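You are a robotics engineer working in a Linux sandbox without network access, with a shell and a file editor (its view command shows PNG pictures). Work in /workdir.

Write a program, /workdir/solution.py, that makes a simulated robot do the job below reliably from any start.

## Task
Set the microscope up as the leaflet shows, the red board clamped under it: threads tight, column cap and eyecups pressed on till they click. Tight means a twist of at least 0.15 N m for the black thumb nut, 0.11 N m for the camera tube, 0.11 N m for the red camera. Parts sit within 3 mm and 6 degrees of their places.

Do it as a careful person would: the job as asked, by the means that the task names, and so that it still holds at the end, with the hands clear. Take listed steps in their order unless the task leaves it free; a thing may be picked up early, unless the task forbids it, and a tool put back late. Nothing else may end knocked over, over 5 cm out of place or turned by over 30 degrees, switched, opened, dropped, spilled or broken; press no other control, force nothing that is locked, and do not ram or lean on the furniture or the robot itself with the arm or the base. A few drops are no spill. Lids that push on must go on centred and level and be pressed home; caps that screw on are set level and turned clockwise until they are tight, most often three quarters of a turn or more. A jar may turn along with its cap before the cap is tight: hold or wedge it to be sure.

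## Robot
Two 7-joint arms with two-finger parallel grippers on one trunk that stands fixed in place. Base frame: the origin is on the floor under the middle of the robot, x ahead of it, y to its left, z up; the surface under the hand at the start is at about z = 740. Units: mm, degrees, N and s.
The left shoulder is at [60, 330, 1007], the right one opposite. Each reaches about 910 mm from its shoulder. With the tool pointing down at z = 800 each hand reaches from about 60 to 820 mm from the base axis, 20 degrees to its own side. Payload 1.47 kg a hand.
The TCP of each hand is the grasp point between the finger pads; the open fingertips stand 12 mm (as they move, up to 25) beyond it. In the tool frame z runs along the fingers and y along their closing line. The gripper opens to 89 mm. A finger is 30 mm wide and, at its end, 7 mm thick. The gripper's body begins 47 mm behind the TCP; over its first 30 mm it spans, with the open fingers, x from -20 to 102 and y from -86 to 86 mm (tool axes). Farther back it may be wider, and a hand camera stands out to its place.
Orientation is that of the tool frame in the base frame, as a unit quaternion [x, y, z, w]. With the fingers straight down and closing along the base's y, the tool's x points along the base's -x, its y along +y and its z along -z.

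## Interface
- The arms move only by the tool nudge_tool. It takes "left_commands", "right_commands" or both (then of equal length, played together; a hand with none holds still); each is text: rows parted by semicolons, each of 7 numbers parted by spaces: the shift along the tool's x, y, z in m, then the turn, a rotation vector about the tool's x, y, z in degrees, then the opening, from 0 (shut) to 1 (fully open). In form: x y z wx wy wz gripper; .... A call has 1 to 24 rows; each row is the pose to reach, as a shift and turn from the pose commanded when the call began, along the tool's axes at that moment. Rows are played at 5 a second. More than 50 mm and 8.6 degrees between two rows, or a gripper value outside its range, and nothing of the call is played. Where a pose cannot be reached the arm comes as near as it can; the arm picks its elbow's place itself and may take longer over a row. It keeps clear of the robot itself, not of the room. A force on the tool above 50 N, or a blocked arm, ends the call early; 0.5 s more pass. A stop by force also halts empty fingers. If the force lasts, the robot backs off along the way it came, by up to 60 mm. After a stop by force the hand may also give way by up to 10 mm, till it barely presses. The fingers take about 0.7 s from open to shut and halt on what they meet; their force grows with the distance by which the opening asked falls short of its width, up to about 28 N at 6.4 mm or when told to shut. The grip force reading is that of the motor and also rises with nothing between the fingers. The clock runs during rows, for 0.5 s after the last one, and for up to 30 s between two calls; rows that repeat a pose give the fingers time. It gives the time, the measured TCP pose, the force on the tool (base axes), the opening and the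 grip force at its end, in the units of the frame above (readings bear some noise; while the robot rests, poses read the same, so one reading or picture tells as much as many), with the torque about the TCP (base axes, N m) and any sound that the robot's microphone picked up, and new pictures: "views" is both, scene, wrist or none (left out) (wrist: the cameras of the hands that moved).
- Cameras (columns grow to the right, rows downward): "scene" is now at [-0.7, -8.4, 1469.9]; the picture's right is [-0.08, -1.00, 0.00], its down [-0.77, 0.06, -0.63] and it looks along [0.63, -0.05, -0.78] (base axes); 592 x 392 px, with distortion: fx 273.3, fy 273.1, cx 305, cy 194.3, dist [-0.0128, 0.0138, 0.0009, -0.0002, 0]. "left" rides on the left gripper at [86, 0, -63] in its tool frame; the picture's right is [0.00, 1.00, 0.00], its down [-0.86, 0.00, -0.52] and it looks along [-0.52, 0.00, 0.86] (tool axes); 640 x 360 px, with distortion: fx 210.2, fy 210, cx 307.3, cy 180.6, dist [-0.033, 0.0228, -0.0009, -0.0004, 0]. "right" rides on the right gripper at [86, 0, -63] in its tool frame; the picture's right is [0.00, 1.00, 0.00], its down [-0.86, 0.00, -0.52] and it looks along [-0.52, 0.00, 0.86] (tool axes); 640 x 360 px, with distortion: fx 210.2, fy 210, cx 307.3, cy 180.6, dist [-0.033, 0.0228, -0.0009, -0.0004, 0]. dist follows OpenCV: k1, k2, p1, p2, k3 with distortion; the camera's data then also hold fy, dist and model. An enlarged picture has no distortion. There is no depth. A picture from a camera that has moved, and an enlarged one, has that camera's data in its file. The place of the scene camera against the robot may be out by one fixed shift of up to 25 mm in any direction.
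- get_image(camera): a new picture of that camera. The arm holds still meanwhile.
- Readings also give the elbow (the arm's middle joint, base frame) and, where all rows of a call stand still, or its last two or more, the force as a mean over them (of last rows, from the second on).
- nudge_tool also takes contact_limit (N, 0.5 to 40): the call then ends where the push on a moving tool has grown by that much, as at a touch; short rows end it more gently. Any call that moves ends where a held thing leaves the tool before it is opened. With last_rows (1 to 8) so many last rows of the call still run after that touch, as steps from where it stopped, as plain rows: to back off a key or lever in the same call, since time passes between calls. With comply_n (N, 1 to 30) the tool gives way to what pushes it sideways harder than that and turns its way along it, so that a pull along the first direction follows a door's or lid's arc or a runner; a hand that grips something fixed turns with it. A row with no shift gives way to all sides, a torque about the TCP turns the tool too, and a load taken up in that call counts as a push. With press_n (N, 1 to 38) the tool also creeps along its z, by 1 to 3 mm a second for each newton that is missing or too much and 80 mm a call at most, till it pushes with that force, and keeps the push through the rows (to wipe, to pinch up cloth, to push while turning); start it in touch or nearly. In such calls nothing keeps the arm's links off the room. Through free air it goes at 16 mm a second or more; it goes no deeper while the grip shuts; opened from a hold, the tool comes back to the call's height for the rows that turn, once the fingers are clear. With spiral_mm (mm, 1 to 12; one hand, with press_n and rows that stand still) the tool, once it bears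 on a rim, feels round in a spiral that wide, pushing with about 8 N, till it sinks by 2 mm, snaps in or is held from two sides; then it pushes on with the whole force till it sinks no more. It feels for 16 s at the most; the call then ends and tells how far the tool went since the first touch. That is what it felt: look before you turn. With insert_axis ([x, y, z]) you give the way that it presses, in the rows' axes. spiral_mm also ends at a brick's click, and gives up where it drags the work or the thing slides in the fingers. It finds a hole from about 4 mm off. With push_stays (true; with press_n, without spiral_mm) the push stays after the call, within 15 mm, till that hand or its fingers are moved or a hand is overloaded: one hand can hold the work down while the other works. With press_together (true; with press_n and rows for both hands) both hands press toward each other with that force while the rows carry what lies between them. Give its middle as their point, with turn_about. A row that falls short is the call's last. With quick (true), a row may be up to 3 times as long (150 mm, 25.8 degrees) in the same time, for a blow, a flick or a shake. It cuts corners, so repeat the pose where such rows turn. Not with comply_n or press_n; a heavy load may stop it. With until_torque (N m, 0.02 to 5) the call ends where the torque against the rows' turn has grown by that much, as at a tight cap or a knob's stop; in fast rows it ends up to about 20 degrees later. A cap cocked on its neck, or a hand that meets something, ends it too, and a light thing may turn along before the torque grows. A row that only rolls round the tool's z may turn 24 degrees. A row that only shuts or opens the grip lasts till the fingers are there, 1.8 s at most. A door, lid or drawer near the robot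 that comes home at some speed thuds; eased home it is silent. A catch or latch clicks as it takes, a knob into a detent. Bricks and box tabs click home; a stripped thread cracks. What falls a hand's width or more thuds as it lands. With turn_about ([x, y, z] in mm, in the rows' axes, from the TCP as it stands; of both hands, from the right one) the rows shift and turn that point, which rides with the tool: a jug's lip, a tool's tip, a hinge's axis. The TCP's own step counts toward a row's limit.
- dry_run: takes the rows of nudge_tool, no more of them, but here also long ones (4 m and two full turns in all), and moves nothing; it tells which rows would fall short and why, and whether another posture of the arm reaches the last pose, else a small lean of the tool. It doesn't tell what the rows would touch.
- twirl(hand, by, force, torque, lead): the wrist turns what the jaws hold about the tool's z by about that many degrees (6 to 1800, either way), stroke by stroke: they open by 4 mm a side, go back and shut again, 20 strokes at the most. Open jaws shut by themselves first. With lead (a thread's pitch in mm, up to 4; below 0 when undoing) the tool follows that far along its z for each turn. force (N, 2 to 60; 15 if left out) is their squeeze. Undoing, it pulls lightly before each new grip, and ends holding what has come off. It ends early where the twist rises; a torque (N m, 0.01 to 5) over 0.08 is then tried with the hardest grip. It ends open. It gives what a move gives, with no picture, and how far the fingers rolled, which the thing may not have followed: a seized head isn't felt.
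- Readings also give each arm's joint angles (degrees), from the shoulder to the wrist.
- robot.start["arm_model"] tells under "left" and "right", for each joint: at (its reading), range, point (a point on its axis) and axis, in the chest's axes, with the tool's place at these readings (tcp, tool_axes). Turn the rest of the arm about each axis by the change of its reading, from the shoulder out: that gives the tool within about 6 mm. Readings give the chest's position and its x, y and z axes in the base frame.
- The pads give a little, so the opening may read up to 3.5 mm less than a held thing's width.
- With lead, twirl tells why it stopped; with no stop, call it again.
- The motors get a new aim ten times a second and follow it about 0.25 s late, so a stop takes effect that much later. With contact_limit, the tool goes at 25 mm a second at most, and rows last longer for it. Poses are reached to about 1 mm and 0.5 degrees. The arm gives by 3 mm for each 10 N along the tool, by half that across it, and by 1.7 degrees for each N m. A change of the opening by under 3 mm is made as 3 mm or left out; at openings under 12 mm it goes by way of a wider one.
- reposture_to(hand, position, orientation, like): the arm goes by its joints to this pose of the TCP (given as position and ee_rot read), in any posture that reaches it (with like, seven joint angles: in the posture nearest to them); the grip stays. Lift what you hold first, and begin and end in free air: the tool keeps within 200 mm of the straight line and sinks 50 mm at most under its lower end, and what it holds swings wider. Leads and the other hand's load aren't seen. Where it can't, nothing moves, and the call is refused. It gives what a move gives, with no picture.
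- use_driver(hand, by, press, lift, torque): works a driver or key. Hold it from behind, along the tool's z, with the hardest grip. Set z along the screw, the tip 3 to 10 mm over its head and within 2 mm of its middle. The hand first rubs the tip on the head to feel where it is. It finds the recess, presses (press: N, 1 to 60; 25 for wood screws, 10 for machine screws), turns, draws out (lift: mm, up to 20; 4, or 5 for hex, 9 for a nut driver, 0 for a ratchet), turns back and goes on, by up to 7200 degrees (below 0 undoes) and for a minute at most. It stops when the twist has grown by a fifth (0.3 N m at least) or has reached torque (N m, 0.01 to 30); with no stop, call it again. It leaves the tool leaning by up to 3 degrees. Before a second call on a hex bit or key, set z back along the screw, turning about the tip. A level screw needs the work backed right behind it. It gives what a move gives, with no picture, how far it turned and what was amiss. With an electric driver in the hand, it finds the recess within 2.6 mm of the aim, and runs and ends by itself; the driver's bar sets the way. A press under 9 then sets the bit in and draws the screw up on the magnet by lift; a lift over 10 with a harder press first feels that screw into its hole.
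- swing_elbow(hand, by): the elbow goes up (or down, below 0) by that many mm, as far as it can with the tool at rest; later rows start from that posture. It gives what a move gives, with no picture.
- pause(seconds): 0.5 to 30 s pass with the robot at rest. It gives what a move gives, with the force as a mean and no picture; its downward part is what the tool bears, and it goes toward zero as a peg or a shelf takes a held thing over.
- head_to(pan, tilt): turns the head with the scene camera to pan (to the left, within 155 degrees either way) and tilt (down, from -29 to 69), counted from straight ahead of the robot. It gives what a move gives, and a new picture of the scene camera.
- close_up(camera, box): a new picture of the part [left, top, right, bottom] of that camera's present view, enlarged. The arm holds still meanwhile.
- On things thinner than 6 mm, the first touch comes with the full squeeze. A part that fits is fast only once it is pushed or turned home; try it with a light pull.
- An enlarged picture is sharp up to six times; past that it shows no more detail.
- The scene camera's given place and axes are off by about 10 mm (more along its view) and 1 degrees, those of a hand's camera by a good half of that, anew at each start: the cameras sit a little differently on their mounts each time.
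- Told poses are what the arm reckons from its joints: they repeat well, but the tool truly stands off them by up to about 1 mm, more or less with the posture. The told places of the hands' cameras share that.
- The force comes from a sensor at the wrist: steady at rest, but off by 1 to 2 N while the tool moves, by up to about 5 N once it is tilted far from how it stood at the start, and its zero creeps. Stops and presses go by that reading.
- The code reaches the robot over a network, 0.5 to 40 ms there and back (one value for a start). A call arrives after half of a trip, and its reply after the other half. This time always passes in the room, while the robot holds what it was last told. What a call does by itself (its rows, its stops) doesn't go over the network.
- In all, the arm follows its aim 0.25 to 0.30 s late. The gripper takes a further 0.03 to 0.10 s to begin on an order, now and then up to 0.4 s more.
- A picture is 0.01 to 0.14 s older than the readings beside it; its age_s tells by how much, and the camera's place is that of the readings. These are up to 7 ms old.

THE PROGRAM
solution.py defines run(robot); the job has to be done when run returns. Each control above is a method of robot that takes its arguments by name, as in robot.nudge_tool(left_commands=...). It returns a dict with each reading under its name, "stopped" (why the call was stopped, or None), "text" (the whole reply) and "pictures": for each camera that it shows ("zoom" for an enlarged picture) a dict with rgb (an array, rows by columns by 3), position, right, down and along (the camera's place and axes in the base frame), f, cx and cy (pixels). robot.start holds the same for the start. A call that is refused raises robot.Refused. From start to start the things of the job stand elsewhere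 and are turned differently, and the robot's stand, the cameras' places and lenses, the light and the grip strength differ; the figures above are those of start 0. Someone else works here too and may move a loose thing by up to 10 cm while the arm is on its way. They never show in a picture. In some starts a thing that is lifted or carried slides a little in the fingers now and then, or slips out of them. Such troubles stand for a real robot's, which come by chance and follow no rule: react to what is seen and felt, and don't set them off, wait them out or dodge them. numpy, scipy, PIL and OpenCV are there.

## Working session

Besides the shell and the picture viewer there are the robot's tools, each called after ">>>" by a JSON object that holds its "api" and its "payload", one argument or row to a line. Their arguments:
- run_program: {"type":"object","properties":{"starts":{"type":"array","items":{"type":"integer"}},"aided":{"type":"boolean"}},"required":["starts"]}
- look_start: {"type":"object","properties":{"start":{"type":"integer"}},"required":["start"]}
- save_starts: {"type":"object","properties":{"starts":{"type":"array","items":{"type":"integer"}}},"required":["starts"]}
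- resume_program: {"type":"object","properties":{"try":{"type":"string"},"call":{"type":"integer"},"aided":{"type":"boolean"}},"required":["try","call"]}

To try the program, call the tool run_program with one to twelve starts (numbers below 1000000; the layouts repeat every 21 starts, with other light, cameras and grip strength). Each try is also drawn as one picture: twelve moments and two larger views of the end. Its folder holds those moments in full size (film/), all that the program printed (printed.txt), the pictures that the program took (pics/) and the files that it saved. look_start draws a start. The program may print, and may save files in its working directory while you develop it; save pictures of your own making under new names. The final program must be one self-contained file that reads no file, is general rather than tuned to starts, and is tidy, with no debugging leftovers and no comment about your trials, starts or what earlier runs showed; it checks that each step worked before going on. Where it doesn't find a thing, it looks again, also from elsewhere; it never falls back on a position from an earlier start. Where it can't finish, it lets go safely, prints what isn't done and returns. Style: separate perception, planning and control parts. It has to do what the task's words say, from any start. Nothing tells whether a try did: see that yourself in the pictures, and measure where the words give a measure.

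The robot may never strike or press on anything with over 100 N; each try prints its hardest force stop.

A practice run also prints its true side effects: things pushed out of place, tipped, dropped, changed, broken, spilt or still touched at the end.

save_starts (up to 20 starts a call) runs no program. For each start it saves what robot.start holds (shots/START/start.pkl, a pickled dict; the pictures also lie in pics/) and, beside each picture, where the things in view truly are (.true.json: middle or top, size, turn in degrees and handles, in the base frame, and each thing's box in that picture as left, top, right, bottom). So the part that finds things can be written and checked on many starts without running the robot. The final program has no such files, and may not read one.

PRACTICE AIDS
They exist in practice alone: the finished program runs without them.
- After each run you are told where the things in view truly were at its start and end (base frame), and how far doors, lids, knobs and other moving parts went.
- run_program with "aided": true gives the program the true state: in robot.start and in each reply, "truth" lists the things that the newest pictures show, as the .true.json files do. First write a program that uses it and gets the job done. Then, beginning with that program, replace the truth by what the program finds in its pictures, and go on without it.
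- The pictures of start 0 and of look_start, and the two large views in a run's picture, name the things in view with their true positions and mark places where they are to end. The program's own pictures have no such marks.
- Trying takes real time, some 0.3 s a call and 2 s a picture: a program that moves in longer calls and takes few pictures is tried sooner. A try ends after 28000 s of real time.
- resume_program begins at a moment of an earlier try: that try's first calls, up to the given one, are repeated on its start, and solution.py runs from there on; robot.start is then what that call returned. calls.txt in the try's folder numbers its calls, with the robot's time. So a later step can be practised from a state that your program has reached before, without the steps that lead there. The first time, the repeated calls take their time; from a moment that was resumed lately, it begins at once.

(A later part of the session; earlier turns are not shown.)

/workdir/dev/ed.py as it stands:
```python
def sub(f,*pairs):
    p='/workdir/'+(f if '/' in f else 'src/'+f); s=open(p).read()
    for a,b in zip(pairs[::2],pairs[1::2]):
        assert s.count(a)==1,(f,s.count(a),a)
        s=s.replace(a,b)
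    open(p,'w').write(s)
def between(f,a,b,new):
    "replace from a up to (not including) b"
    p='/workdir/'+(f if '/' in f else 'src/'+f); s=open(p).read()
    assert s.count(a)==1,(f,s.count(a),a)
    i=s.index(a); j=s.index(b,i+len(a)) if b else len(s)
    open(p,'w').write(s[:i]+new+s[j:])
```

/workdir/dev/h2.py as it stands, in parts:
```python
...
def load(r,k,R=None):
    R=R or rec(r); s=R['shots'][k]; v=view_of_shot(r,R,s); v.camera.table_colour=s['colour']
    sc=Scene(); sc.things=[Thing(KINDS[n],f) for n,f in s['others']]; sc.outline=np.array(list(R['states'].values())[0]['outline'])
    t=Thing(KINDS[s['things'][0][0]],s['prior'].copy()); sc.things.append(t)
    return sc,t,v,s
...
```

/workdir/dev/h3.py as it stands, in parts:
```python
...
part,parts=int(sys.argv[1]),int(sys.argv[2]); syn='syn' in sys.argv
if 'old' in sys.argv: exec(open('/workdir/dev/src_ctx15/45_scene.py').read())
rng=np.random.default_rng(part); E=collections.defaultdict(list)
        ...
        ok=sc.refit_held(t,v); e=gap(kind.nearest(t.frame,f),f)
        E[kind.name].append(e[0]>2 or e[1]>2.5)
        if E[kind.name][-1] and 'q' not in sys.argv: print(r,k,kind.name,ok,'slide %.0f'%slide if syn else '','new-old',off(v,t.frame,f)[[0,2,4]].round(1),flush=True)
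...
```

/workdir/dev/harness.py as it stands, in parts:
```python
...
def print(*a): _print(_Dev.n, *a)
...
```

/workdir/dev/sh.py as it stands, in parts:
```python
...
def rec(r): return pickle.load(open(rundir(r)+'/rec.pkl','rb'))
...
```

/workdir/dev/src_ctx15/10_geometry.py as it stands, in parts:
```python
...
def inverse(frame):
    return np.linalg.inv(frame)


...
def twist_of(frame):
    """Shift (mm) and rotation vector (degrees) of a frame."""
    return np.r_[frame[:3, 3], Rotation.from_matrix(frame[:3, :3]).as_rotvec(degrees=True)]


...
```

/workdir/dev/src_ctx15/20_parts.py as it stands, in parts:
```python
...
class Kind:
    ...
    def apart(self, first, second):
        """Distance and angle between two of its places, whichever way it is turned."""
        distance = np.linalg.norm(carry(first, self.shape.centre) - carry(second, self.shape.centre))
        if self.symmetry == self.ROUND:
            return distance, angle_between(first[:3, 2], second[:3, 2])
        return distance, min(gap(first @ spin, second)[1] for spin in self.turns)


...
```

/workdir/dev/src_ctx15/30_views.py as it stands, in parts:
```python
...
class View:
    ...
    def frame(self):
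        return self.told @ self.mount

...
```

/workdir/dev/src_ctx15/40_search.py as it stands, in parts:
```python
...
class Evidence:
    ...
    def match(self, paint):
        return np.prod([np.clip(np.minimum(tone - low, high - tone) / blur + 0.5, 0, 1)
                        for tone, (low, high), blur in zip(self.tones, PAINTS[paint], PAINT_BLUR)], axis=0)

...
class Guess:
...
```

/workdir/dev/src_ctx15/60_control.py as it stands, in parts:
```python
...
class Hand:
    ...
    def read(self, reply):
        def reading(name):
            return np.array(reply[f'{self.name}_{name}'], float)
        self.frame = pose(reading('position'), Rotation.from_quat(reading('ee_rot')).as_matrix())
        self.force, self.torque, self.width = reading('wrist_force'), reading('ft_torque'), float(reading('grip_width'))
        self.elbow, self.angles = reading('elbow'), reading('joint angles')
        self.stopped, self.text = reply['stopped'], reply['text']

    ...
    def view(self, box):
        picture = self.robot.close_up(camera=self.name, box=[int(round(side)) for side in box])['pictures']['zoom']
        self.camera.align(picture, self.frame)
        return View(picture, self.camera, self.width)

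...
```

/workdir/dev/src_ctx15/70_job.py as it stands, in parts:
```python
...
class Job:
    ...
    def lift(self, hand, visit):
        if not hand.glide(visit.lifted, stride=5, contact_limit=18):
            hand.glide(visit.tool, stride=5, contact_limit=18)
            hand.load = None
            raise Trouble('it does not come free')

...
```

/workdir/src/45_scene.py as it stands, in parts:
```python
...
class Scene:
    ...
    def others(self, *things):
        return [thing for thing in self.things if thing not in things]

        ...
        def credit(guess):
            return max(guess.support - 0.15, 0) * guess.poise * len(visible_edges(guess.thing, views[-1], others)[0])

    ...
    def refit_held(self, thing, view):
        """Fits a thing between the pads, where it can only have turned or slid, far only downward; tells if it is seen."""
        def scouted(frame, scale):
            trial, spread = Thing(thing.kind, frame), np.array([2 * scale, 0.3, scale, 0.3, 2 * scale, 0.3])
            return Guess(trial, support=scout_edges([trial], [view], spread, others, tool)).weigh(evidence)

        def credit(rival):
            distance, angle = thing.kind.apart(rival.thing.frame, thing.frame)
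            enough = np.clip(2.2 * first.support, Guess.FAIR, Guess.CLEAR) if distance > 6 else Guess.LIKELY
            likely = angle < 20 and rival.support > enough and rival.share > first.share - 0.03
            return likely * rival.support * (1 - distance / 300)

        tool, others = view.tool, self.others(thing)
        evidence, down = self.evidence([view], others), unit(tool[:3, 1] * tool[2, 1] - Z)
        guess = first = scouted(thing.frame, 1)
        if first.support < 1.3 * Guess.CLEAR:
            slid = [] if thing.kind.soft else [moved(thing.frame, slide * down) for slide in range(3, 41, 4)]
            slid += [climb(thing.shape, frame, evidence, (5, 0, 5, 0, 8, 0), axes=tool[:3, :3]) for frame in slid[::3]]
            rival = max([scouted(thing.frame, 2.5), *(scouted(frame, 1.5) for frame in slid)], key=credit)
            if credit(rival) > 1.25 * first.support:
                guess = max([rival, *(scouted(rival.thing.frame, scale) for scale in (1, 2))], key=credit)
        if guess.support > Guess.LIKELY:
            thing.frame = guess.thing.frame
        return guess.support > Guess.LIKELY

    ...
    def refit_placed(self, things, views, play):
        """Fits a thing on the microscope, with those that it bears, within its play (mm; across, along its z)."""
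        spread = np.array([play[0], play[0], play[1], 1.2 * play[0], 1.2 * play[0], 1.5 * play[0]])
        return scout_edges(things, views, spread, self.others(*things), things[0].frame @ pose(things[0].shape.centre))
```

View /tmp/m.png

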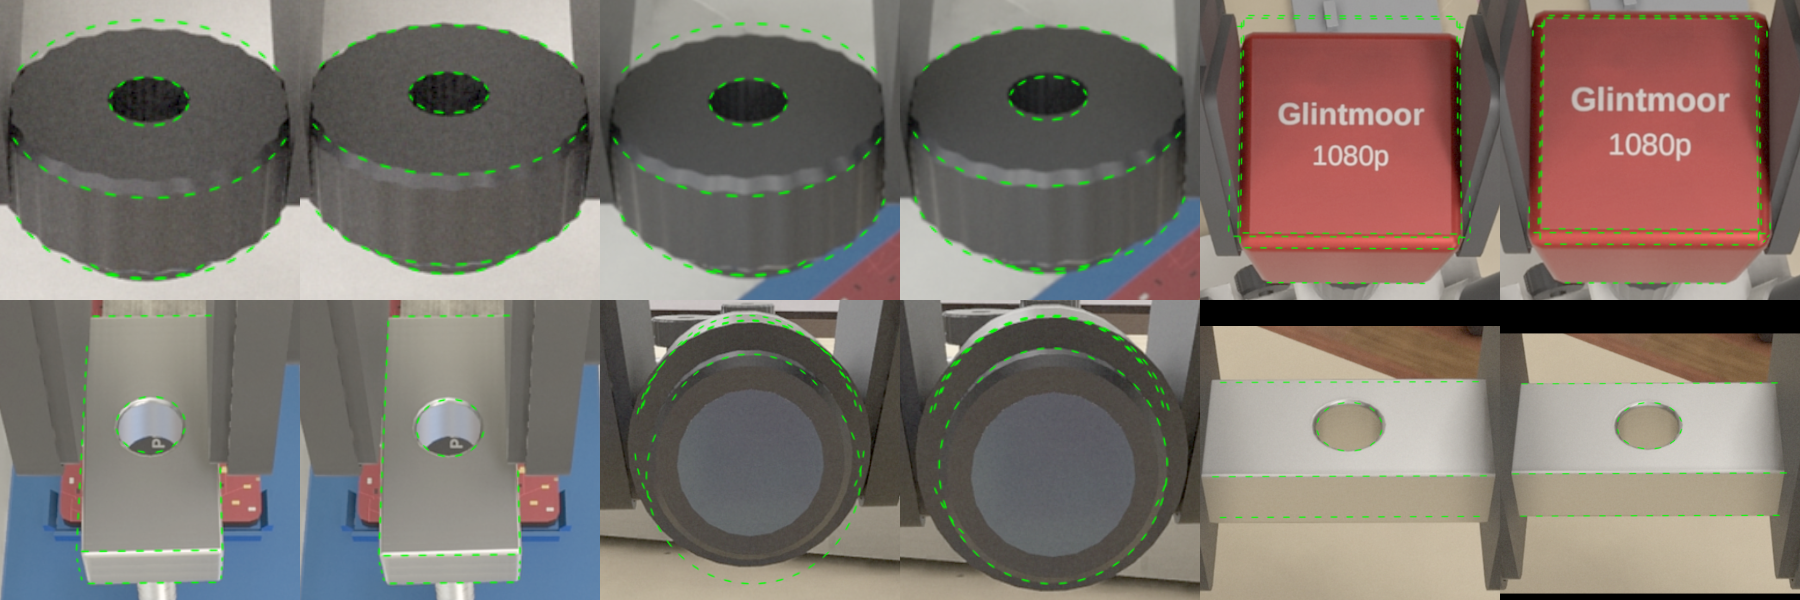

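```bash
cd /workdir/dev; export OMP_NUM_THREADS=1 OPENBLAS_NUM_THREADS=1; cat > /tmp/e1.py <<'E'
from ed import *
sub('45_scene.py','''            likely = angle < 20 and rival.support > enough and rival.share > first.share - 0.03
            return likely * rival.support * (1 - distance / 300)
''','''            possible = angle < 20 and (rival.thing.centre - thing.centre) @ down > -4
            return rival.support * (1 - distance / 300) * (possible and rival.support > enough and rival.share > first.share - 0.03)
''')
E
PYTHONPATH=. python3 /tmp/e1.py
(timeout 1500 python3 h3.py 1 2 syn old q > /tmp/pa.txt 2>&1 &); timeout 570 python3 h3.py 1 2 syn > /tmp/pb.txt 2>&1; sleep 5; cat /tmp/pa.txt /tmp/pb.txt
```

```text
{'holder': '0/11', 'board': '0/12', 'clamp': '16/25', 'nut': '8/26', 'sleeve': '2/14', 'lamp': '22/37', 'tube': '14/31', 'arm': '1/9', 'cap': '8/13', 'zoom': '3/15', 'head': '3/13', 'eyepiece': '1/26', 'camera': '3/9'}
029_start43 54 clamp False slide 29 new-old [ -0.4 -28.9   0.6]
029_start43 64 clamp True slide 21 new-old [ -0.4 -20.2  -0.2]
029_start43 80 nut True slide 34 new-old [-2.   3.8 -4.8]
029_start43 96 lamp True slide 29 new-old [-19.8 -25.5   2.1]
029_start43 99 tube True slide 23 new-old [-1.8  2.1  3.9]
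029_start43 231 lamp True slide 30 new-old [ 1.6  0.4 -2.7]
029_start46 67 clamp True slide 5 new-old [ 1.7 -3.2  3.6]
029_start46 111 tube True slide 7 new-old [ 1.9 -4.3  6.5]
029_start46 152 cap True slide 7 new-old [ 5.2 -6.7  5.8]
029_start46 157 zoom True slide 22 new-old [ -5.2 -23.5   4.9]
029_start46 235 tube True slide 31 new-old [ 2.7 -3.3 -2.6]
029_start46 238 tube True slide 27 new-old [-2.7  2.1  3.8]
029_start48 32 clamp True slide 21 new-old [-1.1  1.5 -0.9]
029_start48 42 clamp True slide 4 new-old [ 2.2 -3.   2.2]
029_start48 52 nut True slide 30 new-old [ 2.3 -2.6  1.7]
029_start48 104 tube True slide 29 new-old [-2.7  3.1  5.4]
029_start48 115 cap True slide 6 new-old [ 5.  -5.3 -4.7]
029_start48 201 tube True slide 12 new-old [-3.1  2.4  3.4]
029_start48 242 lamp True slide 5 new-old [ 0.7 -2.6  1.4]
029_start51 54 clamp True slide 3 new-old [ 0.8 -1.9  2.3]
029_start51 102 lamp True slide 7 new-old [ 1.3 -2.7  1. ]
029_start51 107 tube True slide 13 new-old [-1.8  2.3  5.9]
029_start51 180 zoom True slide 9 new-old [-1.7  0.6  2. ]
029_start51 194 head True slide 6 new-old [ 1.5 -0.6  0.6]
029_start51 248 lamp True slide 5 new-old [ 2.1 -2.  -1.2]
029_start51 256 lamp True slide 7 new-old [-2.6  0.7  3.4]
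029_start55 80 lamp True slide 3 new-old [ 0.1 -2.3  2.4]
029_start55 103 lamp True slide 17 new-old [ 1.5 -1.7 -0.5]
029_start55 106 tube True slide 4 new-old [ 3.7 -2.7  1.5]
029_start55 117 cap True slide 27 new-old [ 0.8 -1.9  2.9]
029_start55 243 lamp True slide 13 new-old [-1.6 -0.4  2.9]
029_start58 67 clamp True slide 5 new-old [ 1.9 -3.1  3.3]
029_start58 77 nut True slide 29 new-old [-1.9  2.   2.8]
029_start58 105 arm False slide 23 new-old [-12.1 -20.    2.7]
029_start58 173 tube True slide 32 new-old [-2.2  1.5  3.9]
029_start58 182 camera True slide 18 new-old [ -8.8 -16.6  -2.1]
031_start46 57 clamp True slide 7 new-old [ 3.2 -4.7  3.4]
031_start46 73 clamp True slide 3 new-old [ 0.6 -1.8  2.9]
031_start46 83 nut True slide 3 new-old [ 1.2 -2.1  2.2]
031_start46 108 lamp True slide 25 new-old [ 10.2 -18.7 -10.7]
031_start46 175 cap True slide 5 new-old [-1.6  1.7 -0.4]
031_start46 178 cap True slide 7 new-old [  8.1  -7.1 -23.5]
031_start46 238 eyepiece False slide 31 new-old [ 24.4 -19.6   0.1]
031_start50 32 clamp True slide 12 new-old [-0.1  1.7 -3.3]
031_start50 42 clamp False slide 21 new-old [ -7.1 -20.1  -1.9]
031_start50 52 nut True slide 3 new-old [ 1.6 -1.7  0.9]
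031_start50 77 lamp True slide 25 new-old [ 3.7 -3.4 -0.9]
031_start50 80 tube True slide 29 new-old [-9.6 11.5 11.2]
031_start50 167 lamp True slide 5 new-old [ 0.8 -2.4  1. ]
031_start54 64 clamp True slide 5 new-old [ 2.1 -2.9  3.2]
031_start54 80 nut True slide 3 new-old [ 1.3 -1.7  1.3]
031_start54 96 lamp True slide 15 new-old [-2.4  1.3  0.5]
031_start54 99 tube True slide 8 new-old [-3.6  4.6  3.9]
031_start54 113 cap True slide 18 new-old [-9.1 13.9 19.2]
031_start54 128 head True slide 9 new-old [ 1.  -7.9 -3.3]
031_start54 195 lamp True slide 28 new-old [-1.3 -0.5  2.8]
031_start57 32 clamp True slide 4 new-old [ 1.6 -2.5  1.4]
031_start57 69 sleeve True slide 3 new-old [-5.6  4.4 -3.9]
031_start57 86 tube True slide 9 new-old [ 3.  -3.1  0.8]
031_start57 97 cap True slide 7 new-old [ 3.9 -6.6  7.1]
031_start57 170 lamp True slide 4 new-old [ 0.2 -2.1  1.7]
031_start57 178 lamp True slide 6 new-old [ 0.9 -3.1  1.3]
031_start60 32 clamp True slide 15 new-old [ -5.8 -15.1   1.7]
031_start60 52 nut True slide 2 new-old [ 2.  -1.2 -3.6]
031_start60 113 cap True slide 26 new-old [-22.2  13.6  19.1]
031_start60 128 head False slide 23 new-old [ -8.1 -21.   -6. ]
031_start60 170 tube True slide 15 new-old [-1.9  1.1  2.8]
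031_start60 205 camera True slide 25 new-old [-6.3  6.8  1.4]
031_start60 211 lamp True slide 4 new-old [ 0.4 -2.6  1.6]
031_start60 219 lamp True slide 6 new-old [ 0.4 -3.2  4.4]
031_start60 225 lamp True slide 5 new-old [-1.1 -2.3  4.7]
031_start60 252 lamp True slide 9 new-old [-1.9 -7.2 -1. ]
031_start63 32 clamp True slide 7 new-old [ 3.6 -4.3  2.2]
031_start63 42 clamp True slide 10 new-old [ 1.5 -1.8  1. ]
031_start63 58 nut True slide 3 new-old [-0.1  1.5 -2.7]
031_start63 69 sleeve True slide 3 new-old [ 1.1 -0.8  1.7]
031_start63 99 zoom True slide 21 new-old [  2.  -19.6   1.2]
031_start63 204 tube True slide 6 new-old [ 3.  -2.9 -4.5]
031_start63 213 camera True slide 3 new-old [ 2.   0.1 -5.5]
031_start63 219 lamp True slide 30 new-old [-1.3 -0.6  2.9]
031_start63 227 lamp True slide 7 new-old [-0.9 -0.9  2.7]
{'holder': '0/11', 'board': '0/12', 'clamp': '16/25', 'nut': '8/26', 'sleeve': '2/14', 'lamp': '22/37', 'tube': '14/31', 'arm': '1/9', 'cap': '8/13', 'zoom': '3/15', 'head': '3/13', 'eyepiece': '1/26', 'camera': '3/9'}
```

```bash
cd /workdir/dev; export OMP_NUM_THREADS=1 OPENBLAS_NUM_THREADS=1; cat > /tmp/e1.py <<'E'
from ed import *
between('45_scene.py','        def credit(rival):','        tool, others = view.tool','''        def credit(rival):
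            distance, angle = thing.kind.apart(rival.thing.frame, thing.frame)
            enough = np.clip(2.2 * first.support, Guess.FAIR, Guess.CLEAR) if distance > 6 else Guess.LIKELY
            possible = angle < 20 and (rival.thing.centre - thing.centre) @ down > -4
            paler = first.support > Guess.FAIR and rival.share < first.share - 0.03
            return rival.support * (1 - distance / 300) if possible and rival.support > enough and not paler else 0

''')
sub('dev/h3.py',"exec(open('/workdir/dev/src_ctx15/45_scene.py').read())","exec(open('/workdir/dev/src_ctx15/45_scene.py').read()); import h2; h2.Scene=Scene",
"E[kind.name].append(e[0]>2 or e[1]>2.5)","E[kind.name].append(e[0]>6 or e[1]>8 if syn else e[0]>2 or e[1]>2.5)")
E
PYTHONPATH=. python3 /tmp/e1.py
(timeout 1500 python3 h3.py 1 2 syn old q > /tmp/pa.txt 2>&1 &); timeout 570 python3 h3.py 1 2 syn > /tmp/pb.txt 2>&1; sleep 5; cat /tmp/pa.txt /tmp/pb.txt
```

```text
{'holder': '2/11', 'board': '2/12', 'clamp': '10/25', 'nut': '6/26', 'sleeve': '6/14', 'lamp': '10/37', 'tube': '4/31', 'arm': '1/9', 'cap': '7/13', 'zoom': '1/15', 'head': '4/13', 'eyepiece': '0/26', 'camera': '1/9'}
029_start43 64 clamp True slide 21 new-old [ -0.4 -20.2  -0.2]
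029_start43 96 lamp True slide 29 new-old [-19.8 -25.5   2.1]
029_start46 111 tube True slide 7 new-old [ 1.9 -4.3  6.5]
029_start46 152 cap True slide 7 new-old [ 5.2 -6.7  5.8]
029_start46 157 zoom True slide 22 new-old [ -5.2 -23.5   4.9]
029_start58 182 camera True slide 18 new-old [ -8.8 -16.6  -2.1]
031_start46 57 clamp True slide 7 new-old [ 3.2 -4.7  3.4]
031_start46 108 lamp True slide 25 new-old [ 10.2 -18.7 -10.7]
031_start46 178 cap True slide 7 new-old [  8.1  -7.1 -23.5]
031_start46 238 eyepiece False slide 31 new-old [ 24.4 -19.6   0.1]
031_start50 80 tube True slide 29 new-old [-9.6 11.5 11.2]
031_start54 113 cap True slide 18 new-old [-9.1 13.9 19.2]
031_start54 128 head True slide 9 new-old [ 1.  -7.9 -3.3]
031_start57 69 sleeve True slide 3 new-old [-5.6  4.4 -3.9]
031_start57 97 cap True slide 7 new-old [ 3.9 -6.6  7.1]
031_start60 32 clamp True slide 15 new-old [ -5.8 -15.1   1.7]
031_start60 113 cap True slide 26 new-old [1.6 5.8 5.6]
031_start60 128 head False slide 23 new-old [ -8.1 -21.   -6. ]
031_start60 205 camera True slide 25 new-old [-6.3  6.8  1.4]
031_start60 252 lamp True slide 9 new-old [-1.9 -7.2 -1. ]
031_start63 32 clamp True slide 7 new-old [ 3.6 -4.3  2.2]
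031_start63 99 zoom True slide 21 new-old [  2.  -19.6   1.2]
{'holder': '0/11', 'board': '0/12', 'clamp': '4/25', 'nut': '0/26', 'sleeve': '1/14', 'lamp': '3/37', 'tube': '2/31', 'arm': '0/9', 'cap': '5/13', 'zoom': '2/15', 'head': '2/13', 'eyepiece': '1/26', 'camera': '2/9'}
```

```bash
cd /workdir/dev; export OMP_NUM_THREADS=1 OPENBLAS_NUM_THREADS=1; cat > h4.py <<'E'
"""h4.py part parts: narrow and wide fits on the recorded check shots"""
from h2 import *
import collections,re
part,parts=int(sys.argv[1]),int(sys.argv[2]); E=collections.defaultdict(list)
for d in sorted(glob.glob('/workdir/runs/028_*')+glob.glob('/workdir/runs/029_*')+glob.glob('/workdir/runs/031_*'))[part::parts]:
    r=d.split('/')[-1]; R=rec(r); L=open(d+'/log.txt').read().split('\n')
    for a,b in zip(L,L[1:]):
        if not (b.startswith(' check') and a.startswith(' placed')): continue
        k=int(a.split()[-1]); sc,t,v,s=load(r,k,R); p=t.frame.copy(); O=sc.others(t)
        q1=sc.refit_placed([t],[v],(1.5,.8)); f1=t.frame; best=(0,None)
        for play in ((3,2),(4.5,2.5)):
            t.frame=p.copy(); q=sc.refit_placed([t],[v],play)
            q=max(q,0); f=t.frame; q2=sc.refit_placed([t],[v],(1.5,.8))
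            if q2>q: q,f=q2,t.frame
            if q>best[0]: best=(q,f)
        e=t.kind.apart(best[1],f1); E[t.kind.name].append(q1)
        if best[0]>1.08*q1 and e[0]>1.5: print(r,k,t.kind.name,'%.2f -> %.2f (x%.2f)'%(q1,best[0],best[0]/q1),twist_of(inverse(f1)@best[1]).round(1),flush=True)
print({k:np.percentile(v,[0,10,50]).round(2).tolist() for k,v in E.items()})
E
(timeout 1500 python3 h4.py 0 2 > /tmp/pa.txt 2>&1 &); timeout 570 python3 h4.py 1 2 > /tmp/pb.txt 2>&1; sleep 8; cat /tmp/pa.txt /tmp/pb.txt
```

```text
028_start32 88 arm 0.39 -> 0.56 (x1.44) [-2.4 -2.  -3.  -1.5  0.4 -1.2]
028_start32 123 eyepiece 0.42 -> 0.70 (x1.66) [ 0.3 -1.1 -4.6  1.2 -0.4 -0.9]
028_start32 133 eyepiece 0.47 -> 0.70 (x1.49) [ 0.3 -1.1 -4.   1.3 -0.5  1.5]
029_start42 194 lamp 0.53 -> 0.60 (x1.15) [-0.5 -0.1  1.3 -0.2 -0.6  0.1]
029_start49 195 lamp 0.72 -> 0.81 (x1.12) [ 0.   0.2  1.3 -2.   0.   0.2]
031_start53 19 holder 0.53 -> 0.77 (x1.47) [-0.   4.4  0.7  0.6  0.1 -0.1]
{'holder': [0.53, 0.65, 0.73], 'board': [0.79, 0.83, 0.86], 'clamp': [0.87, 0.89, 0.92], 'sleeve': [0.7, 0.73, 0.8], 'arm': [0.39, 0.53, 0.57], 'zoom': [0.58, 0.63, 0.67], 'head': [0.37, 0.43, 0.46], 'eyepiece': [0.42, 0.59, 0.66], 'lamp': [0.53, 0.58, 0.66]}
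028_start38 195 lamp 0.59 -> 0.65 (x1.11) [-0.4  0.  -1.7 -0.1  0.4  0.5]
031_start54 192 lamp 0.51 -> 0.58 (x1.14) [-0.2  0.3  1.4  0.6 -1.2  0.5]
031_start57 175 lamp 0.56 -> 0.62 (x1.11) [-1.1 -0.   1.4 -0.1 -0.1  0.4]
031_start63 224 lamp 0.55 -> 0.62 (x1.13) [-0.8 -0.1  1.3 -0.1 -0.2 -0.2]
{'holder': [0.7, 0.71, 0.76], 'board': [0.84, 0.84, 0.85], 'clamp': [0.83, 0.88, 0.92], 'sleeve': [0.65, 0.67, 0.76], 'arm': [0.49, 0.51, 0.56], 'zoom': [0.57, 0.6, 0.67], 'head': [0.41, 0.44, 0.48], 'eyepiece': [0.53, 0.59, 0.63], 'lamp': [0.51, 0.56, 0.63]}
```

```bash
cd /workdir/dev; export OMP_NUM_THREADS=1 OPENBLAS_NUM_THREADS=1; cat > /tmp/a4.py <<'E'
import glob,re,collections
import numpy as np
np.set_printoptions(precision=1,suppress=True)
Q=collections.defaultdict(list)
for f in sorted(glob.glob('/workdir/runs/0[23][0-9]_*/log.txt')):
    r=f.split('/')[-2]
    if int(r[:3])<28 or r=='031_start53': continue
    for l in open(f):
        m=re.match(r' placed (\w+)',l)
        if m: kind=m.group(1)
        m=re.match(r' check felt \((.*?)\) seen \((.*?)\)',l)
        if m:
            d=np.array(m.group(2).split(),float); Q[kind].append([np.hypot(d[0],d[1]),d[2],np.hypot(d[3],d[4]),abs(d[5])])
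for k,v in Q.items():
    v=np.array(v); print('%-9s'%k,len(v),'across',np.percentile(v[:,0],[50,95,100]),'z',np.percentile(v[:,1],[0,5,50,95,100]),'tilt',np.percentile(v[:,2],[50,95,100]),'yaw',np.percentile(v[:,3],[50,95,100]))
E
python3 /tmp/a4.py; sed -n 1,58p ../src/50_plan.py; grep -n "def apart" -A12 ../src/20_parts.py
```

```text
holder    35 across [0.4 0.7 0.7] z [-1.2 -1.1 -0.5 -0.   0.9] tilt [0.2 0.5 0.6] yaw [0.1 0.3 0.5]
board     32 across [0.3 1.6 3.8] z [-0.2  0.3  1.1  1.5  1.9] tilt [0.4 3.3 5.1] yaw [  0.2   0.7 178.2]
clamp     60 across [0.7 1.2 1.6] z [0.  0.2 0.4 0.7 0.8] tilt [1.  1.5 1.7] yaw [0.2 0.8 1.9]
sleeve    28 across [1.7 4.2 8.1] z [-2.5 -1.6 -0.3  0.   0.5] tilt [0.6 3.  4.3] yaw [0.2 1.4 4.8]
arm       28 across [0.4 1.3 4.6] z [-1.3 -1.2 -0.3  1.1  1.4] tilt [0.4 0.8 1.4] yaw [0.2 1.1 1.2]
zoom      28 across [0.8 2.1 2.7] z [-1.6 -0.7  0.2  0.5  0.6] tilt [0.6 1.5 2.4] yaw [0.3 0.8 0.8]
head      28 across [0.9 1.5 1.9] z [-1.6 -1.6 -0.3  0.1  0.3] tilt [0.9 1.5 1.6] yaw [0.2 0.8 1. ]
eyepiece  55 across [1.1 1.6 1.8] z [-1.4 -0.7  0.1  0.6  1.2] tilt [0.6 1.7 2.3] yaw [0. 0. 0.]
lamp      50 across [0.7 1.7 2.2] z [-0.3  0.3  0.9  1.6  1.7] tilt [0.8 1.9 3.4] yaw [0.3 0.9 1.3]


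# =====================================================================================
# Planning: the leaflet's steps, and where each thing can be held
# =====================================================================================

@dataclass(eq=False)
class Step:
    """A thing of this kind goes to a seat on an earlier one, guided over the last mm of its way down.

    It is let go the drop above its seat, or pressed by fingertips that far apart, or turned on a thread till tight.
    With a mate it is left snug till that one is tight, as the two share a load. In a blind step it hides its seat.
    """
    name: str
    kind: str
    parent: str
    seat: np.ndarray
    guided: float
    drop: float = 0.0
    press: float = 0.0
    lead: float = 0.0
    twist: float = 0.0
    mate: str = None
    blind: bool = False


def pair(kind, parent, seats, guided, **more):
    return [Step(f'{side} {kind}', kind, parent.format(side), seat, guided, **more)
            for side, seat in zip(('left', 'right'), seats)]


STEPS = [
    Step('holder', 'holder', 'base', shift(z=DECK), 5),
    Step('board', 'board', 'holder', shift(z=14), 2, drop=3.2),
    *pair('clamp', 'holder', [shift(0, STUD_Y * side, 15.8) for side in SIDES], 15.5, drop=4),
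    Step('left nut', 'nut', 'holder', shift(0, STUD_Y, 23.8), 11, lead=1, twist=0.15, mate='right nut'),
    Step('right nut', 'nut', 'holder', shift(0, -STUD_Y, 23.8), 11, lead=1, twist=0.15),
    Step('sleeve', 'sleeve', 'base', shift(COLUMN_X, 0, 30), COLUMN_TOP - 30),
    Step('arm', 'arm', 'base', shift(COLUMN_X, 0, 140), COLUMN_TOP - 140),
    Step('cap', 'cap', 'base', shift(COLUMN_X, 0, COLUMN_TOP - 11), 11, press=14),
    Step('zoom', 'zoom', 'arm', shift(-COLUMN_X, 0, -18), 49),
    Step('head', 'head', 'zoom', shift(-2.6, 0, 88.5), 19),
    *pair('eyepiece', 'head', [mouth @ shift(z=-20) for mouth in MOUTHS], 20),
    *pair('eyecup', '{} eyepiece', [shift(z=42)] * 2, 6, press=25),
    Step('tube', 'tube', 'head', PORT, 7, lead=1.8, twist=0.11),
    Step('camera', 'camera', 'tube', shift(z=35), 7, lead=1.8, twist=0.11, blind=True),
    *pair('lamp', 'base', [shift(0, SOCKET_Y * side, DECK) @ turn(Z, -90 * side) for side in SIDES], 16)]


def family(name):
    """The name of a step's thing, and those of all that it bears."""
    return [name, *(member for step in STEPS if step.parent == name for member in family(step.name))]


@dataclass
class Pinch:
    """Two opposite sides: the point between them, the line across, and how far past it the fingertips may go.

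169:    def apart(self, first, second):
170-        """Distance and angle between two of its places, whichever way it is turned."""
171-        distance = np.linalg.norm(carry(first, self.shape.centre) - carry(second, self.shape.centre))
172-        if self.symmetry == self.ROUND:
173-            return distance, angle_between(first[:3, 2], second[:3, 2])
174-        return distance, min(gap(first @ spin, second)[1] for spin in self.turns)
175-
176-
177-class Thing(Body):
178-    def __init__(self, kind, frame):
179-        super().__init__(kind.shape, frame)
180-        self.kind = kind
181-
```

```bash
cd /workdir; for f in runs/028*/log.txt runs/029*/log.txt runs/031*/log.txt; do sed -n '/== board/,/== left clamp/p' $f | grep "check" | sed 's/[()]//g' | awk -v r=$(dirname $f | cut -d/ -f2) '{ if ($13^2+$14^2>2 || $10^2+$11^2>1.5) print r, $0 }' | cut -c1-150; done; for f in runs/028*/log.txt runs/029*/log.txt runs/031*/log.txt; do sed -n '/== sleeve/,/== arm/p' $f | grep "check" | sed 's/[()]//g' | awk -v r=$(dirname $f | cut -d/ -f2) '{ if ($13^2+$14^2>4 || $10^2+$11^2>9) print r, $0 }' | cut -c1-150; done
```

```text
028_start34  check felt 0.1 -0.0 4.5 -0.4 -0.1 -0.0 seen 1.5 1.2 1.8 0.7 -2.2 0.2 at 607.2 62.0 777.8
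028_start38  check felt 0.5 -0.1 5.4 0.0 -0.3 0.1 seen -1.3 -0.1 1.9 -0.5 2.3 0.9 at 599.8 60.0 778.4
029_start57  check felt -0.6 -0.1 2.6 -0.1 -0.1 -0.1 seen -0.3 1.0 -0.2 1.4 -4.2 -178.2 at 606.5 -51.7 776.1
029_start57  check felt -0.1 -0.5 4.4 0.1 -0.1 0.2 seen -0.2 -3.8 -0.1 2.3 -4.6 0.6 at 606.9 -40.2 776.4
031_start53  check felt -0.4 0.4 6.3 -0.1 0.2 -0.2 seen -0.1 -1.5 2.9 -2.9 -0.1 -0.2 at 601.3 61.3 779.0
028_start23  check felt 3.6 0.1 -1.2 0.4 -1.5 -0.1 seen 3.9 0.1 -0.2 0.2 -2.1 -0.1 at 699.9 -39.2 824.7
028_start38  check felt 4.3 0.3 -0.5 -0.7 -3.2 -1.9 seen 4.1 0.5 -0.0 0.4 -2.4 -1.6 at 700.9 60.0 824.9
028_start40  check felt 7.7 0.9 -0.8 0.1 -3.4 0.7 seen 8.0 1.0 -0.3 0.2 -4.3 0.5 at 702.2 -39.1 824.5
029_start42  check felt 3.3 1.9 -0.1 0.1 -2.7 0.1 seen 3.0 0.7 -1.1 0.0 -1.4 1.1 at 700.3 -88.8 823.9
031_start44  check felt 1.6 0.6 -0.9 0.2 -0.1 0.1 seen 3.0 0.6 -0.2 0.4 -1.4 0.1 at 699.8 -39.2 824.2
031_start46  check felt 4.2 -0.7 -1.7 0.1 -3.0 -0.0 seen 4.2 -0.7 0.0 0.1 -3.3 -0.1 at 700.5 -141.7 824.1
```

```bash
cd /workdir; cat > /tmp/a5.py <<'E'
import glob,re
for f in sorted(glob.glob('/workdir/runs/0[23][0-9]_*/log.txt')):
    r=f.split('/')[-2]
    if int(r[:3])<26: continue
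    L=[l for l in open(f)]; lift=None
    for i,l in enumerate(L):
        m=re.match(r' plan \S+ (\w+) (\w+) w(\d+) g(\d+)',l)
        if m: kind=m.group(1)
        m=re.match(r'  #(\d+) t(\d+) nudge \w(\d+) p\((.*?)\).* w([\d.]+) g',l)
        if not m: continue
        n,t,rows,p,w=int(m.group(1)),int(m.group(2)),int(m.group(3)),m.group(4),float(m.group(5))
        if "'contact_limit': 18" in l and 'left the tool' not in l and abs(w-pw)<1.5: lift=(n,pt,w)
        elif "'contact_limit': 18" in l: print(r,kind,'in lift','w %.1f->%.1f'%(pw,w),l.split('}')[-1][:60].strip()); lift=None
        elif lift and n-lift[0]<5 and ('left the tool' in l or -30<w-lift[2]<-1.5): print(r,kind,'call +%d'%(n-lift[0]),'%d..%d s after grip'%(pt-lift[1],t-lift[1]),'rows',rows,'w %.1f->%.1f'%(lift[2],w),re.findall(r'row \d+',l),p); lift=None
        pt,pw=t,w
E
python3 /tmp/a5.py; sed -n '/^def find_way/,/^class /p' src/50_plan.py; grep -n "def lifted" -B3 -A8 src/50_plan.py;  grep -n "Station(" src/50_plan.py
```

```text
027_start17 board call +1 3..4 s after grip rows 24 w 34.0->0.0 ['row 6'] 555.3 -273.5 838.9
027_start18 board call +1 2..4 s after grip rows 12 w 34.0->0.0 ['row 4'] 494.5 -468.3 814.2
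027_start18 board call +1 2..5 s after grip rows 12 w 34.0->0.0 ['row 12'] 492.7 -493.8 805.7
028_start29 zoom call +2 7..9 s after grip rows 18 w 64.8->0.0 ['row 7'] 559.0 95.7 996.7
028_start29 eyepiece call +1 3..6 s after grip rows 24 w 30.0->0.0 ['row 15'] 472.9 147.2 985.8
028_start29 eyepiece call +1 2..6 s after grip rows 22 w 28.8->0.0 ['row 19'] 533.8 314.5 817.1
028_start40 eyepiece call +1 2..6 s after grip rows 24 w 28.7->0.0 ['row 19'] 529.7 186.2 1042.9
028_start40 camera call +1 2..4 s after grip rows 24 w 45.8->0.0 ['row 5'] 627.2 -434.8 877.5
028_start40 camera in lift w 45.8->14.3 stopped in row 8 (right hand): the held thing left the tool
028_start40 lamp in lift w 24.1->7.3 
029_start42 eyecup in lift w 24.8->27.6 
029_start43 holder call +1 2..4 s after grip rows 16 w 52.1->0.0 ['row 4'] 597.9 -303.0 832.3
029_start43 eyepiece call +1 2..3 s after grip rows 22 w 29.1->0.0 ['row 5'] 482.6 352.7 909.6
029_start43 tube call +1 3..5 s after grip rows 16 w 28.8->0.0 ['row 6'] 660.1 -231.7 947.2
029_start46 tube in lift w 30.0->0.0 stopped in row 8 (right hand): the held thing left the tool
029_start46 camera call +1 2..4 s after grip rows 19 w 46.0->0.0 ['row 5'] 647.8 -359.8 917.2
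029_start46 camera call +3 8..9 s after grip rows 10 w 46.0->0.0 ['row 3'] 467.1 -208.0 956.7
029_start47 sleeve call +1 2..4 s after grip rows 6 w 38.1->15.2 ['row 6'] 801.3 216.4 990.4
029_start47 zoom call +1 2..4 s after grip rows 24 w 46.1->0.0 ['row 4'] 654.8 299.8 942.3
029_start48 tube call +1 2..5 s after grip rows 12 w 30.0->0.0 ['row 12'] 663.8 -473.2 813.0
029_start48 tube call +1 3..5 s after grip rows 16 w 30.0->0.0 ['row 10'] 625.6 -139.9 1028.7
029_start48 camera call +1 3..5 s after grip rows 23 w 46.0->0.0 ['row 7'] 723.7 -398.0 915.8
029_start51 zoom call +1 2..5 s after grip rows 17 w 65.2->0.0 ['row 12'] 761.6 228.9 919.6
031_start44 zoom in lift w 54.0->45.9 
031_start46 tube call +1 2..5 s after grip rows 10 w 30.0->0.0 ['row 10'] 566.3 -491.7 915.4
031_start46 eyepiece in lift w 29.2->23.1 
031_start60 arm in lift w 51.9->0.0 stopped in row 9 (left hand): the held thing left the tool;
def find_way(limb, start, end, held, bodies, laden=False):
    """States from start to end that keep clear of the bodies: with a load low over the table, without one high."""
    ends = [limb.state(start), limb.state(end)]
    states = list(ends)
    for state, pull, rise in product(ends, (0, 0.3, 0.6, 1), (0, 50, 110, 190)):
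        front = np.array([490 if laden else 450, 200 * limb.side, max(state[2], 840 if laden else 930)])
        states.append(np.r_[state[:3] + pull * (front - state[:3]) + rise * Z, state[3:]])
        if pull == 1 or rise == 110:
            states.append(states[-1] * (1, 1, 1, 0, 0, 1))
    plain, chance = len(states), np.random.default_rng(0)
    states = np.r_[states, np.repeat(states, 5, axis=0) + chance.normal(size=(5 * plain, 6)) * (70, 90, 40, 12, 12, 30)]
    change = states[:, None] - states
    lengths = np.linalg.norm(change[..., :3], axis=2) + np.linalg.norm(change[..., 3:], axis=2) + 40
    at_ends = limb.balls(np.array([start, end]), held)
    room, lowest = clearance(at_ends, bodies, 20), min(25, headroom(at_ends).min() - 2)
    if room[1] < -3:
        return None

    def crowding(frames):
        balls = limb.balls(frames, held)
        away = np.linalg.norm(frames[:, None, :3, 3] - [start[:3, 3], end[:3, 3]], axis=2)
        least = np.minimum(10, (room - 2 + 0.08 * away).min(axis=1))
        return excess(-clearance(balls, bodies, 40), -40, -least), excess(-headroom(balls), -40 if laden else -135, -lowest)

    @lru_cache(maxsize=None)
    def revise(first, second):
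        frames = limb.between(states[first], states[second], 20, 10)
        strain, roll = limb.strain(frames)[1:-1], limb.roll(frames)[1]
        if np.isinf(strain).any() or np.abs(np.diff(roll)).max() > 90:
            return np.inf
        near, low = crowding(frames)
        sideways = np.linalg.norm(change[first, second] * (1, 1, 0, 1, 1, 1)) + 1
        return lengths[first, second] * (1 + 8 * near.mean()) + 8 * sideways * low.mean() + 2 * strain.sum()

    for count in (plain, len(states)):
        frames = limb.frames(states[:count])
        free = np.isfinite(limb.strain(frames) + sum(crowding(frames))) | (np.arange(count) < 2)
        costs = np.where(free & free[:, None], lengths[:count, :count], np.inf)
        if path := cheapest_path(costs * (1 if count == plain else 3), revise):
            return list(states[path])


# =====================================================================================
# Planning: which hand takes a thing how, and where it is put down on the way
# =====================================================================================

STROKE = 90


@dataclass(eq=False)
class Station:
480-        return self.tool @ shift(z=-self.station.standoff)
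481-
482-    @property
483:    def lifted(self):
484-        return moved(self.tool, self.station.way_out)
485-
486-
487-@dataclass
488-class Leg:
489-    thing: Thing
490-    limb: Limb
491-    grasp: Grasp
506:    return Station([thing.frame @ spin for spin in thing.kind.turns], 40 * Z)
511:    return Station([seat @ shift(z=step.drop) @ spin for spin in spins], seat[:3, 2] * (step.guided + 25),
```

```bash
cd /workdir/dev; W=200 ./lc.sh 031_start63 "== head" "== left eyepiece" | head -40; sed -n 58,162p ../src/50_plan.py; grep -h " plan .* head " ../runs/02[89]*/log.txt ../runs/031*/log.txt | awk '{print $4,$5,$6}' | sort | uniq -c
```

```text
== head  call 590  real 1981s
 plan 21.7s head left w30 g19/4.0 (482,159,749 l22 r106 o44)>(450,-183,740 l19 r213 o44)
 refit head True (458.3 145.9 786.1) tilt 34.6 d (-0.3 -0.8 -0.0) a0.0 q(0.53 0.47) s107
 refit head True (457.9 146.7 786.0) tilt 34.6 d (-0.4 0.8 -0.0) a0.3 q(0.43 0.21 0.18 0.17 0.13 0.08 0.32 0.07 0.34) s108
  #595 t1212 l1 p(407.8 98.4 835.3) F(-0.2 1.4 0.0) T(-0.18 -0.03 -0.06) w43.7 g0  
  #596 t1215 l13 p(417.8 107.2 801.5) F(0.3 1.2 0.3) T(-0.15 0.05 -0.03) w43.7 g0 c6 
  #597 t1217 l1 p(418.0 106.5 803.0) F(-0.9 -0.4 3.5) T(-0.18 0.14 -0.03) w28.8 g28  
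  #598 t1219 l9 p(417.8 107.0 843.5) F(0.1 1.5 -2.7) T(-0.24 0.13 -0.05) w28.8 g28 c18 
 held False (-0.0 0.0 0.0 -0.0 -0.0 0.0) q(0.07 0.06 0.30 0.07 0.06 0.06 0.08 0.07) s109
  #602 t1229 l6 p(502.1 -185.0 856.1) F(-0.1 0.8 -2.5) T(-0.16 -0.01 0.01) w28.8 g28 c8 row5 TOUCH
 lower left 32.3
  #603 t1230 l1 p(501.9 -184.7 856.9) F(-0.1 1.6 0.0) T(-0.14 -0.02 0.00) w43.7 g0  
 plan 0.5s head right w54 g0/0.0 (450,-183,740 l0 r170 o68)>(599,-89,949 l0 r23 o61)
 refit head False (459.1 -178.4 784.2) tilt 0.0 d (0.0 0.0 0.0) a0.0 q(0.06 0.04 0.08 0.09 0.05 0.05 0.05 0.09 0.18) s110
 !! TROUBLE it is not where it was
  #609 t1242 r1 p(439.9 -189.3 927.8) F(0.3 -1.5 0.7) T(0.20 0.04 0.01) w88.8 g0  
  #610 t1245 r6 p(440.0 -189.6 977.9) F(-0.1 -0.9 0.5) T(0.12 -0.01 -0.01) w88.8 g0 c15 
 stand True base (602.6 -90.0 739.7 -0.3 -0.0 0.2) q(0.50) s120
 plan 2.2s head right w54 g0/0.0 (510,-192,750 l28 r150 o68)>(599,-89,949 l0 r23 o61)
 refit head True (509.5 -163.2 785.9) tilt 26.9 d (-0.5 1.6 -0.1) a1.4 q(0.62 0.38 0.37 0.37 0.25 0.62 0.37 0.38 0.49) s131
 refit head True (510.0 -163.3 785.9) tilt 27.0 d (0.4 -0.1 -0.0) a0.3 q(0.58 0.56 0.58 0.56 0.33 0.35 0.22 0.56 0.42) s132
  #647 t1330 r1 p(494.9 -163.6 828.4) F(0.3 -1.6 1.0) T(0.26 0.06 0.02) w68.1 g0  
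  #648 t1332 r12 p(498.2 -179.4 796.0) F(0.1 -1.2 0.1) T(0.16 0.02 0.03) w68.1 g0 c6 
  #649 t1335 r1 p(498.4 -179.7 796.2) F(-0.8 -1.1 0.3) T(0.17 0.03 0.05) w54.1 g28  
  #650 t1338 r9 p(499.0 -179.3 837.5) F(0.4 -1.5 -3.5) T(0.15 0.10 0.00) w54.1 g28 c18 
 held True (-2.3 0.3 0.4 0.1 -2.3 0.0) q(0.34 0.32 0.17 0.21 0.20 0.17 0.12 0.09) s133
 stand True base (602.8 -90.1 739.9 -0.1 -0.0 0.1) q(0.47) s135
 placed zoom (0.2 0.6 0.0 0.3 -0.2 0.0) q(0.51) s136
  #655 t1349 r5 p(609.6 -90.3 1021.8) F(-0.4 -0.9 -2.8) T(0.12 -0.14 -0.01) w54.1 g28 c8 
  #656 t1353 r21 p(610.4 -89.9 998.9) F(0.2 -1.3 -0.2) T(0.22 -0.16 -0.01) w54.1 g28 c5 row20 TOUCH
 lower left 1.6
 insert True (0.4 0.4 1.6)
  #657 t1354 r1 p(610.4 -89.9 999.0) F(-0.1 -1.2 1.1) T(0.15 -0.03 0.00) w60.7 g0  
 stand True base (603.0 -90.0 738.9 -0.1 -0.1 0.2) q(0.49) s138
 placed zoom (-0.6 0.0 -0.0 -0.0 -0.2 -0.0) q(0.35) s139
 placed head (-0.3 -0.4 0.3 -0.1 -0.9 -0.2) q(0.56) s140
 check felt (0.4 0.5 1.6 0.2 0.0 0.0) seen (0.1 0.1 0.3 0.0 -0.9 -0.1) at (588.3 -89.8 992.7)
== left eyepiece  call 662  real 2184s

    They grope on beyond that if nothing stops them. Only a firm pinch is good for bringing a thing to its seat.
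    Where the thing may roll between the pads, they close further by the yielding.
    """
    middle: tuple
    headings: tuple
    width: float
    depths: tuple
    cost: float = 0.0
    steepest: float = 180.0
    firm: bool = True
    slants: tuple = (0,)
    grope: float = 0.0
    yielding: float = 0.0


def makeshift(middle, headings, width, depths):
    """A pinch that is good enough only to move a thing to a better place."""
    return Pinch(middle, headings, width, depths, 5, 60, False, grope=1.8)


def righting(middle, headings, width, depths, slants=(0,)):
    """A pinch from any side, by which a thing that has fallen over is turned up again."""
    return Pinch(middle, headings, width, depths, 4, 180, False, slants, 1.8)


def by_ends(length, depths):
    return Pinch((0, 0, length / 2), (90,), length, depths, 5, 30, False, (90, -90), 1.8)


def askew(middle, faces, side):
    """Pinches over the edges of a square bar that lies too far off to be taken by its faces."""
    widths = {angle: round(side * np.sqrt(2) * np.sin(np.radians(45 + angle))) for angle in (15, 27)}
    return [Pinch(middle, tuple(face + angle * way for face, way in product(faces, SIDES)), width, (5, 1), 7, 120, False,
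                  grope=1.8, yielding=width - side) for angle, width in widths.items()]


ALL_ROUND = tuple(range(0, 180, 30))
PINCHES = {
    'holder': [Pinch((0, 0, 9), (0,), 52, (6.5, 3.5)),
               *(makeshift((0, STUD_Y * side, 28), ALL_ROUND, 6, (8, 4, 1)) for side in SIDES),
               righting((19, 0, 7), (0,), 14, (10, 6), (90, -90))],
    'board': [Pinch((0, 0, 1), (0,), 34, (3.2,), steepest=0), Pinch((0, 0, 1), (0,), 34, (-0.3,), 9, 0, grope=3.6),
              makeshift((0, 0, 1), (90,), 62, (2.7,)), Pinch((0, 0, 1), (90,), 62, (-0.3,), 9, 0, False, grope=3.6),
              *(makeshift((0, y, 1), (0,), 34, (3.2,)) for y in (0, 24, -24))],
    'clamp': [Pinch((0, 0, 6), (90,), 34, (4.5,), steepest=10), Pinch((0, 0, 6), (0,), 16, (4.5,), steepest=10),
              makeshift((0, 0, 6), (90,), 34, (4.5, 3)), makeshift((0, 0, 6), (0,), 16, (4.5, 3)),
              righting((4, 0, 6), (90,), 34, (3.5,))],
    'nut': [Pinch((0, 0, 8.5), (0,), 24, (6, 4.8, 3.5)), makeshift((0, 0, 8.5), (0,), 24, (1.5,)), by_ends(13, (8, 5)),
            righting((0, 0, 6), (0,), 24, (4.5, 3))],
    'sleeve': [Pinch((0, 0, 98), (0,), 38, (18, 12, 7)), Pinch((0, 0, 65), (0,), 38, (14, 8), 1),
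               makeshift((0, 0, 100), (45,), 53, (14, 8)), *askew((0, 0, 65), (0,), 38)],
    'arm': [Pinch((-6, 0, 45), (90,), 52, (14, 9)), Pinch((0, 0, 46), (0,), 52, (12, 7)),
            makeshift((0, 0, 48), (45, 135), 73, (12,)), righting((0, 0, 14), (90,), 52, (14, 9)),
            *(righting((-41, 35 * side, 16.4), (0,), 34, (6, 3), (0, 45, 90, 135)) for side in SIDES)],
    'cap': [Pinch((0, 0, 8.5), (0,), 34, (6.5, 5, 3.5)), makeshift((0, 0, 8.5), (45,), 48, (6, 3.5)),
            makeshift((0, 0, 8.5), (0,), 34, (0.5,)), by_ends(16, (10,)),
            *(righting((0, 0, z), (0,), 34, (6, 3.5)) for z in (4, 11))],
    'zoom': [Pinch((0, 0, 98), (0, 90), 46, (10, 7, 4)), Pinch((0, 0, 72), ALL_ROUND, 56.4, (14, 8), 0.5, 42),
             Pinch((0, 0, 51.5), ALL_ROUND, 65.5, (14, 8), 5, 105, False),
             makeshift((0, 0, 99), (45, 135), 65, (10, 6)), righting((0, 0, 26), ALL_ROUND, 54, (10,))],
    'head': [Pinch((12, 0, 42), (90,), 54, (16, 11, 7)), makeshift((17.4, 0, 65), ALL_ROUND, 20, (2,)),
             makeshift((9, 0, 50), (30, 150), 72, (8,)), righting((2.6, 0, 5), (0, 90), 34, (9, 5)),
             *(righting((-40.6, 31 * side, 71), (across,), 30, (11, 7), (slant,))
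               for side in SIDES for across, slant in ((0, 30), (50, 20), (90, 0), (130, -20)))],
    'eyepiece': [Pinch((0, 0, 34), (0,), 30, (11, 8, 5)), by_ends(48, (9, 5)), righting((0, 0, 24), (0,), 30, (8, 5))],
    'eyecup': [Pinch((0, 0, 11), (0,), 35, (8, 6, 4)), makeshift((0, 0, 11), (0,), 35, (2,)), by_ends(14, (10, 6)),
               righting((0, 0, 4), (0,), 34, (6, 4))],
    'tube': [Pinch((0, 0, 21), (0,), 29, (14, 10, 6)), Pinch((0, 0, 28), (0,), 29, (8, 5), 2, firm=False),
             by_ends(41.5, (9, 5)), Pinch((0, 0, 19), (90,), 47, (9, 5), 9, 150, False, (40, -40)),
             righting((0, 0, 9), (0,), 29, (8, 5))],
    'camera': [Pinch((0, 0, 28), (0,), 46, (15, 10)), makeshift((0, 0, 30), (45,), 62, (12,)), by_ends(43, (9, 5))],
    'lamp': [Pinch((0, 0, 30), (0, 90), 24, (11, 8, 5)), makeshift((0, 0, 30), (45, 135), 33.5, (10, 6)),
             makeshift((0, 0, 62), ALL_ROUND, 6.6, (12,)), makeshift((25, 0, 80), (90,), 18, (12, 8)),
             *askew((0, 0, 24), (0, 90), 24)]}
SLOPES = (8, 15, 22, 28, 35, 42, 50, 60, 75, 90, 105, 120, 133, 145, 158)
LEANS = (0, *(side * lean for lean in SLOPES for side in SIDES), 180)


@dataclass(eq=False)
class Grasp:
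    """The tool's frame in the frame of the thing that it holds."""
    tool: np.ndarray
    width: float
    cost: float
    firm: bool
    grope: float
    yielding: float


@lru_cache(maxsize=None)
def grasps_of(kind):
    grasps = []
    for pinch in PINCHES[kind.name]:
        flips = (0, 180)[:1 + (kind.symmetry % 2 or any(pinch.middle[:2]))]
        for across, flip, slant in product(pinch.headings, flips, pinch.slants):
            closing = pose(pinch.middle) @ turn(Z, across - 90) @ turn(X, slant) @ turn(Z, flip)
            for lean, aside, depth in product(LEANS, (0, -8, 8), pinch.depths):
                if abs(lean) <= pinch.steepest:
                    tool = closing @ turn(Y, 180 + lean) @ shift(-aside, 0, depth - fingertip(pinch.width))
                    cost = min(abs(lean) / 25, 3) + 0.12 * (pinch.depths[0] - depth) + abs(aside) * (0.04 if lean else 0.2)
                    grasps.append(Grasp(tool, pinch.width, pinch.cost + cost, pinch.firm, pinch.grope, pinch.yielding))
    return grasps


      1 left w30 g19/4.0
      1 left w30 g24/4.9
      1 left w54 g0/0.0
      3 left w54 g14/0.6
      4 left w54 g15/0.6
      4 left w54 g27/1.1
      1 left w54 g27/2.0
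     13 left w54 g7/0.3
      2 right w54 g0/0.0
      1 right w54 g0/0.6
      3 right w54 g14/0.6
      1 right w54 g22/1.2
      4 right w54 g7/0.3
```

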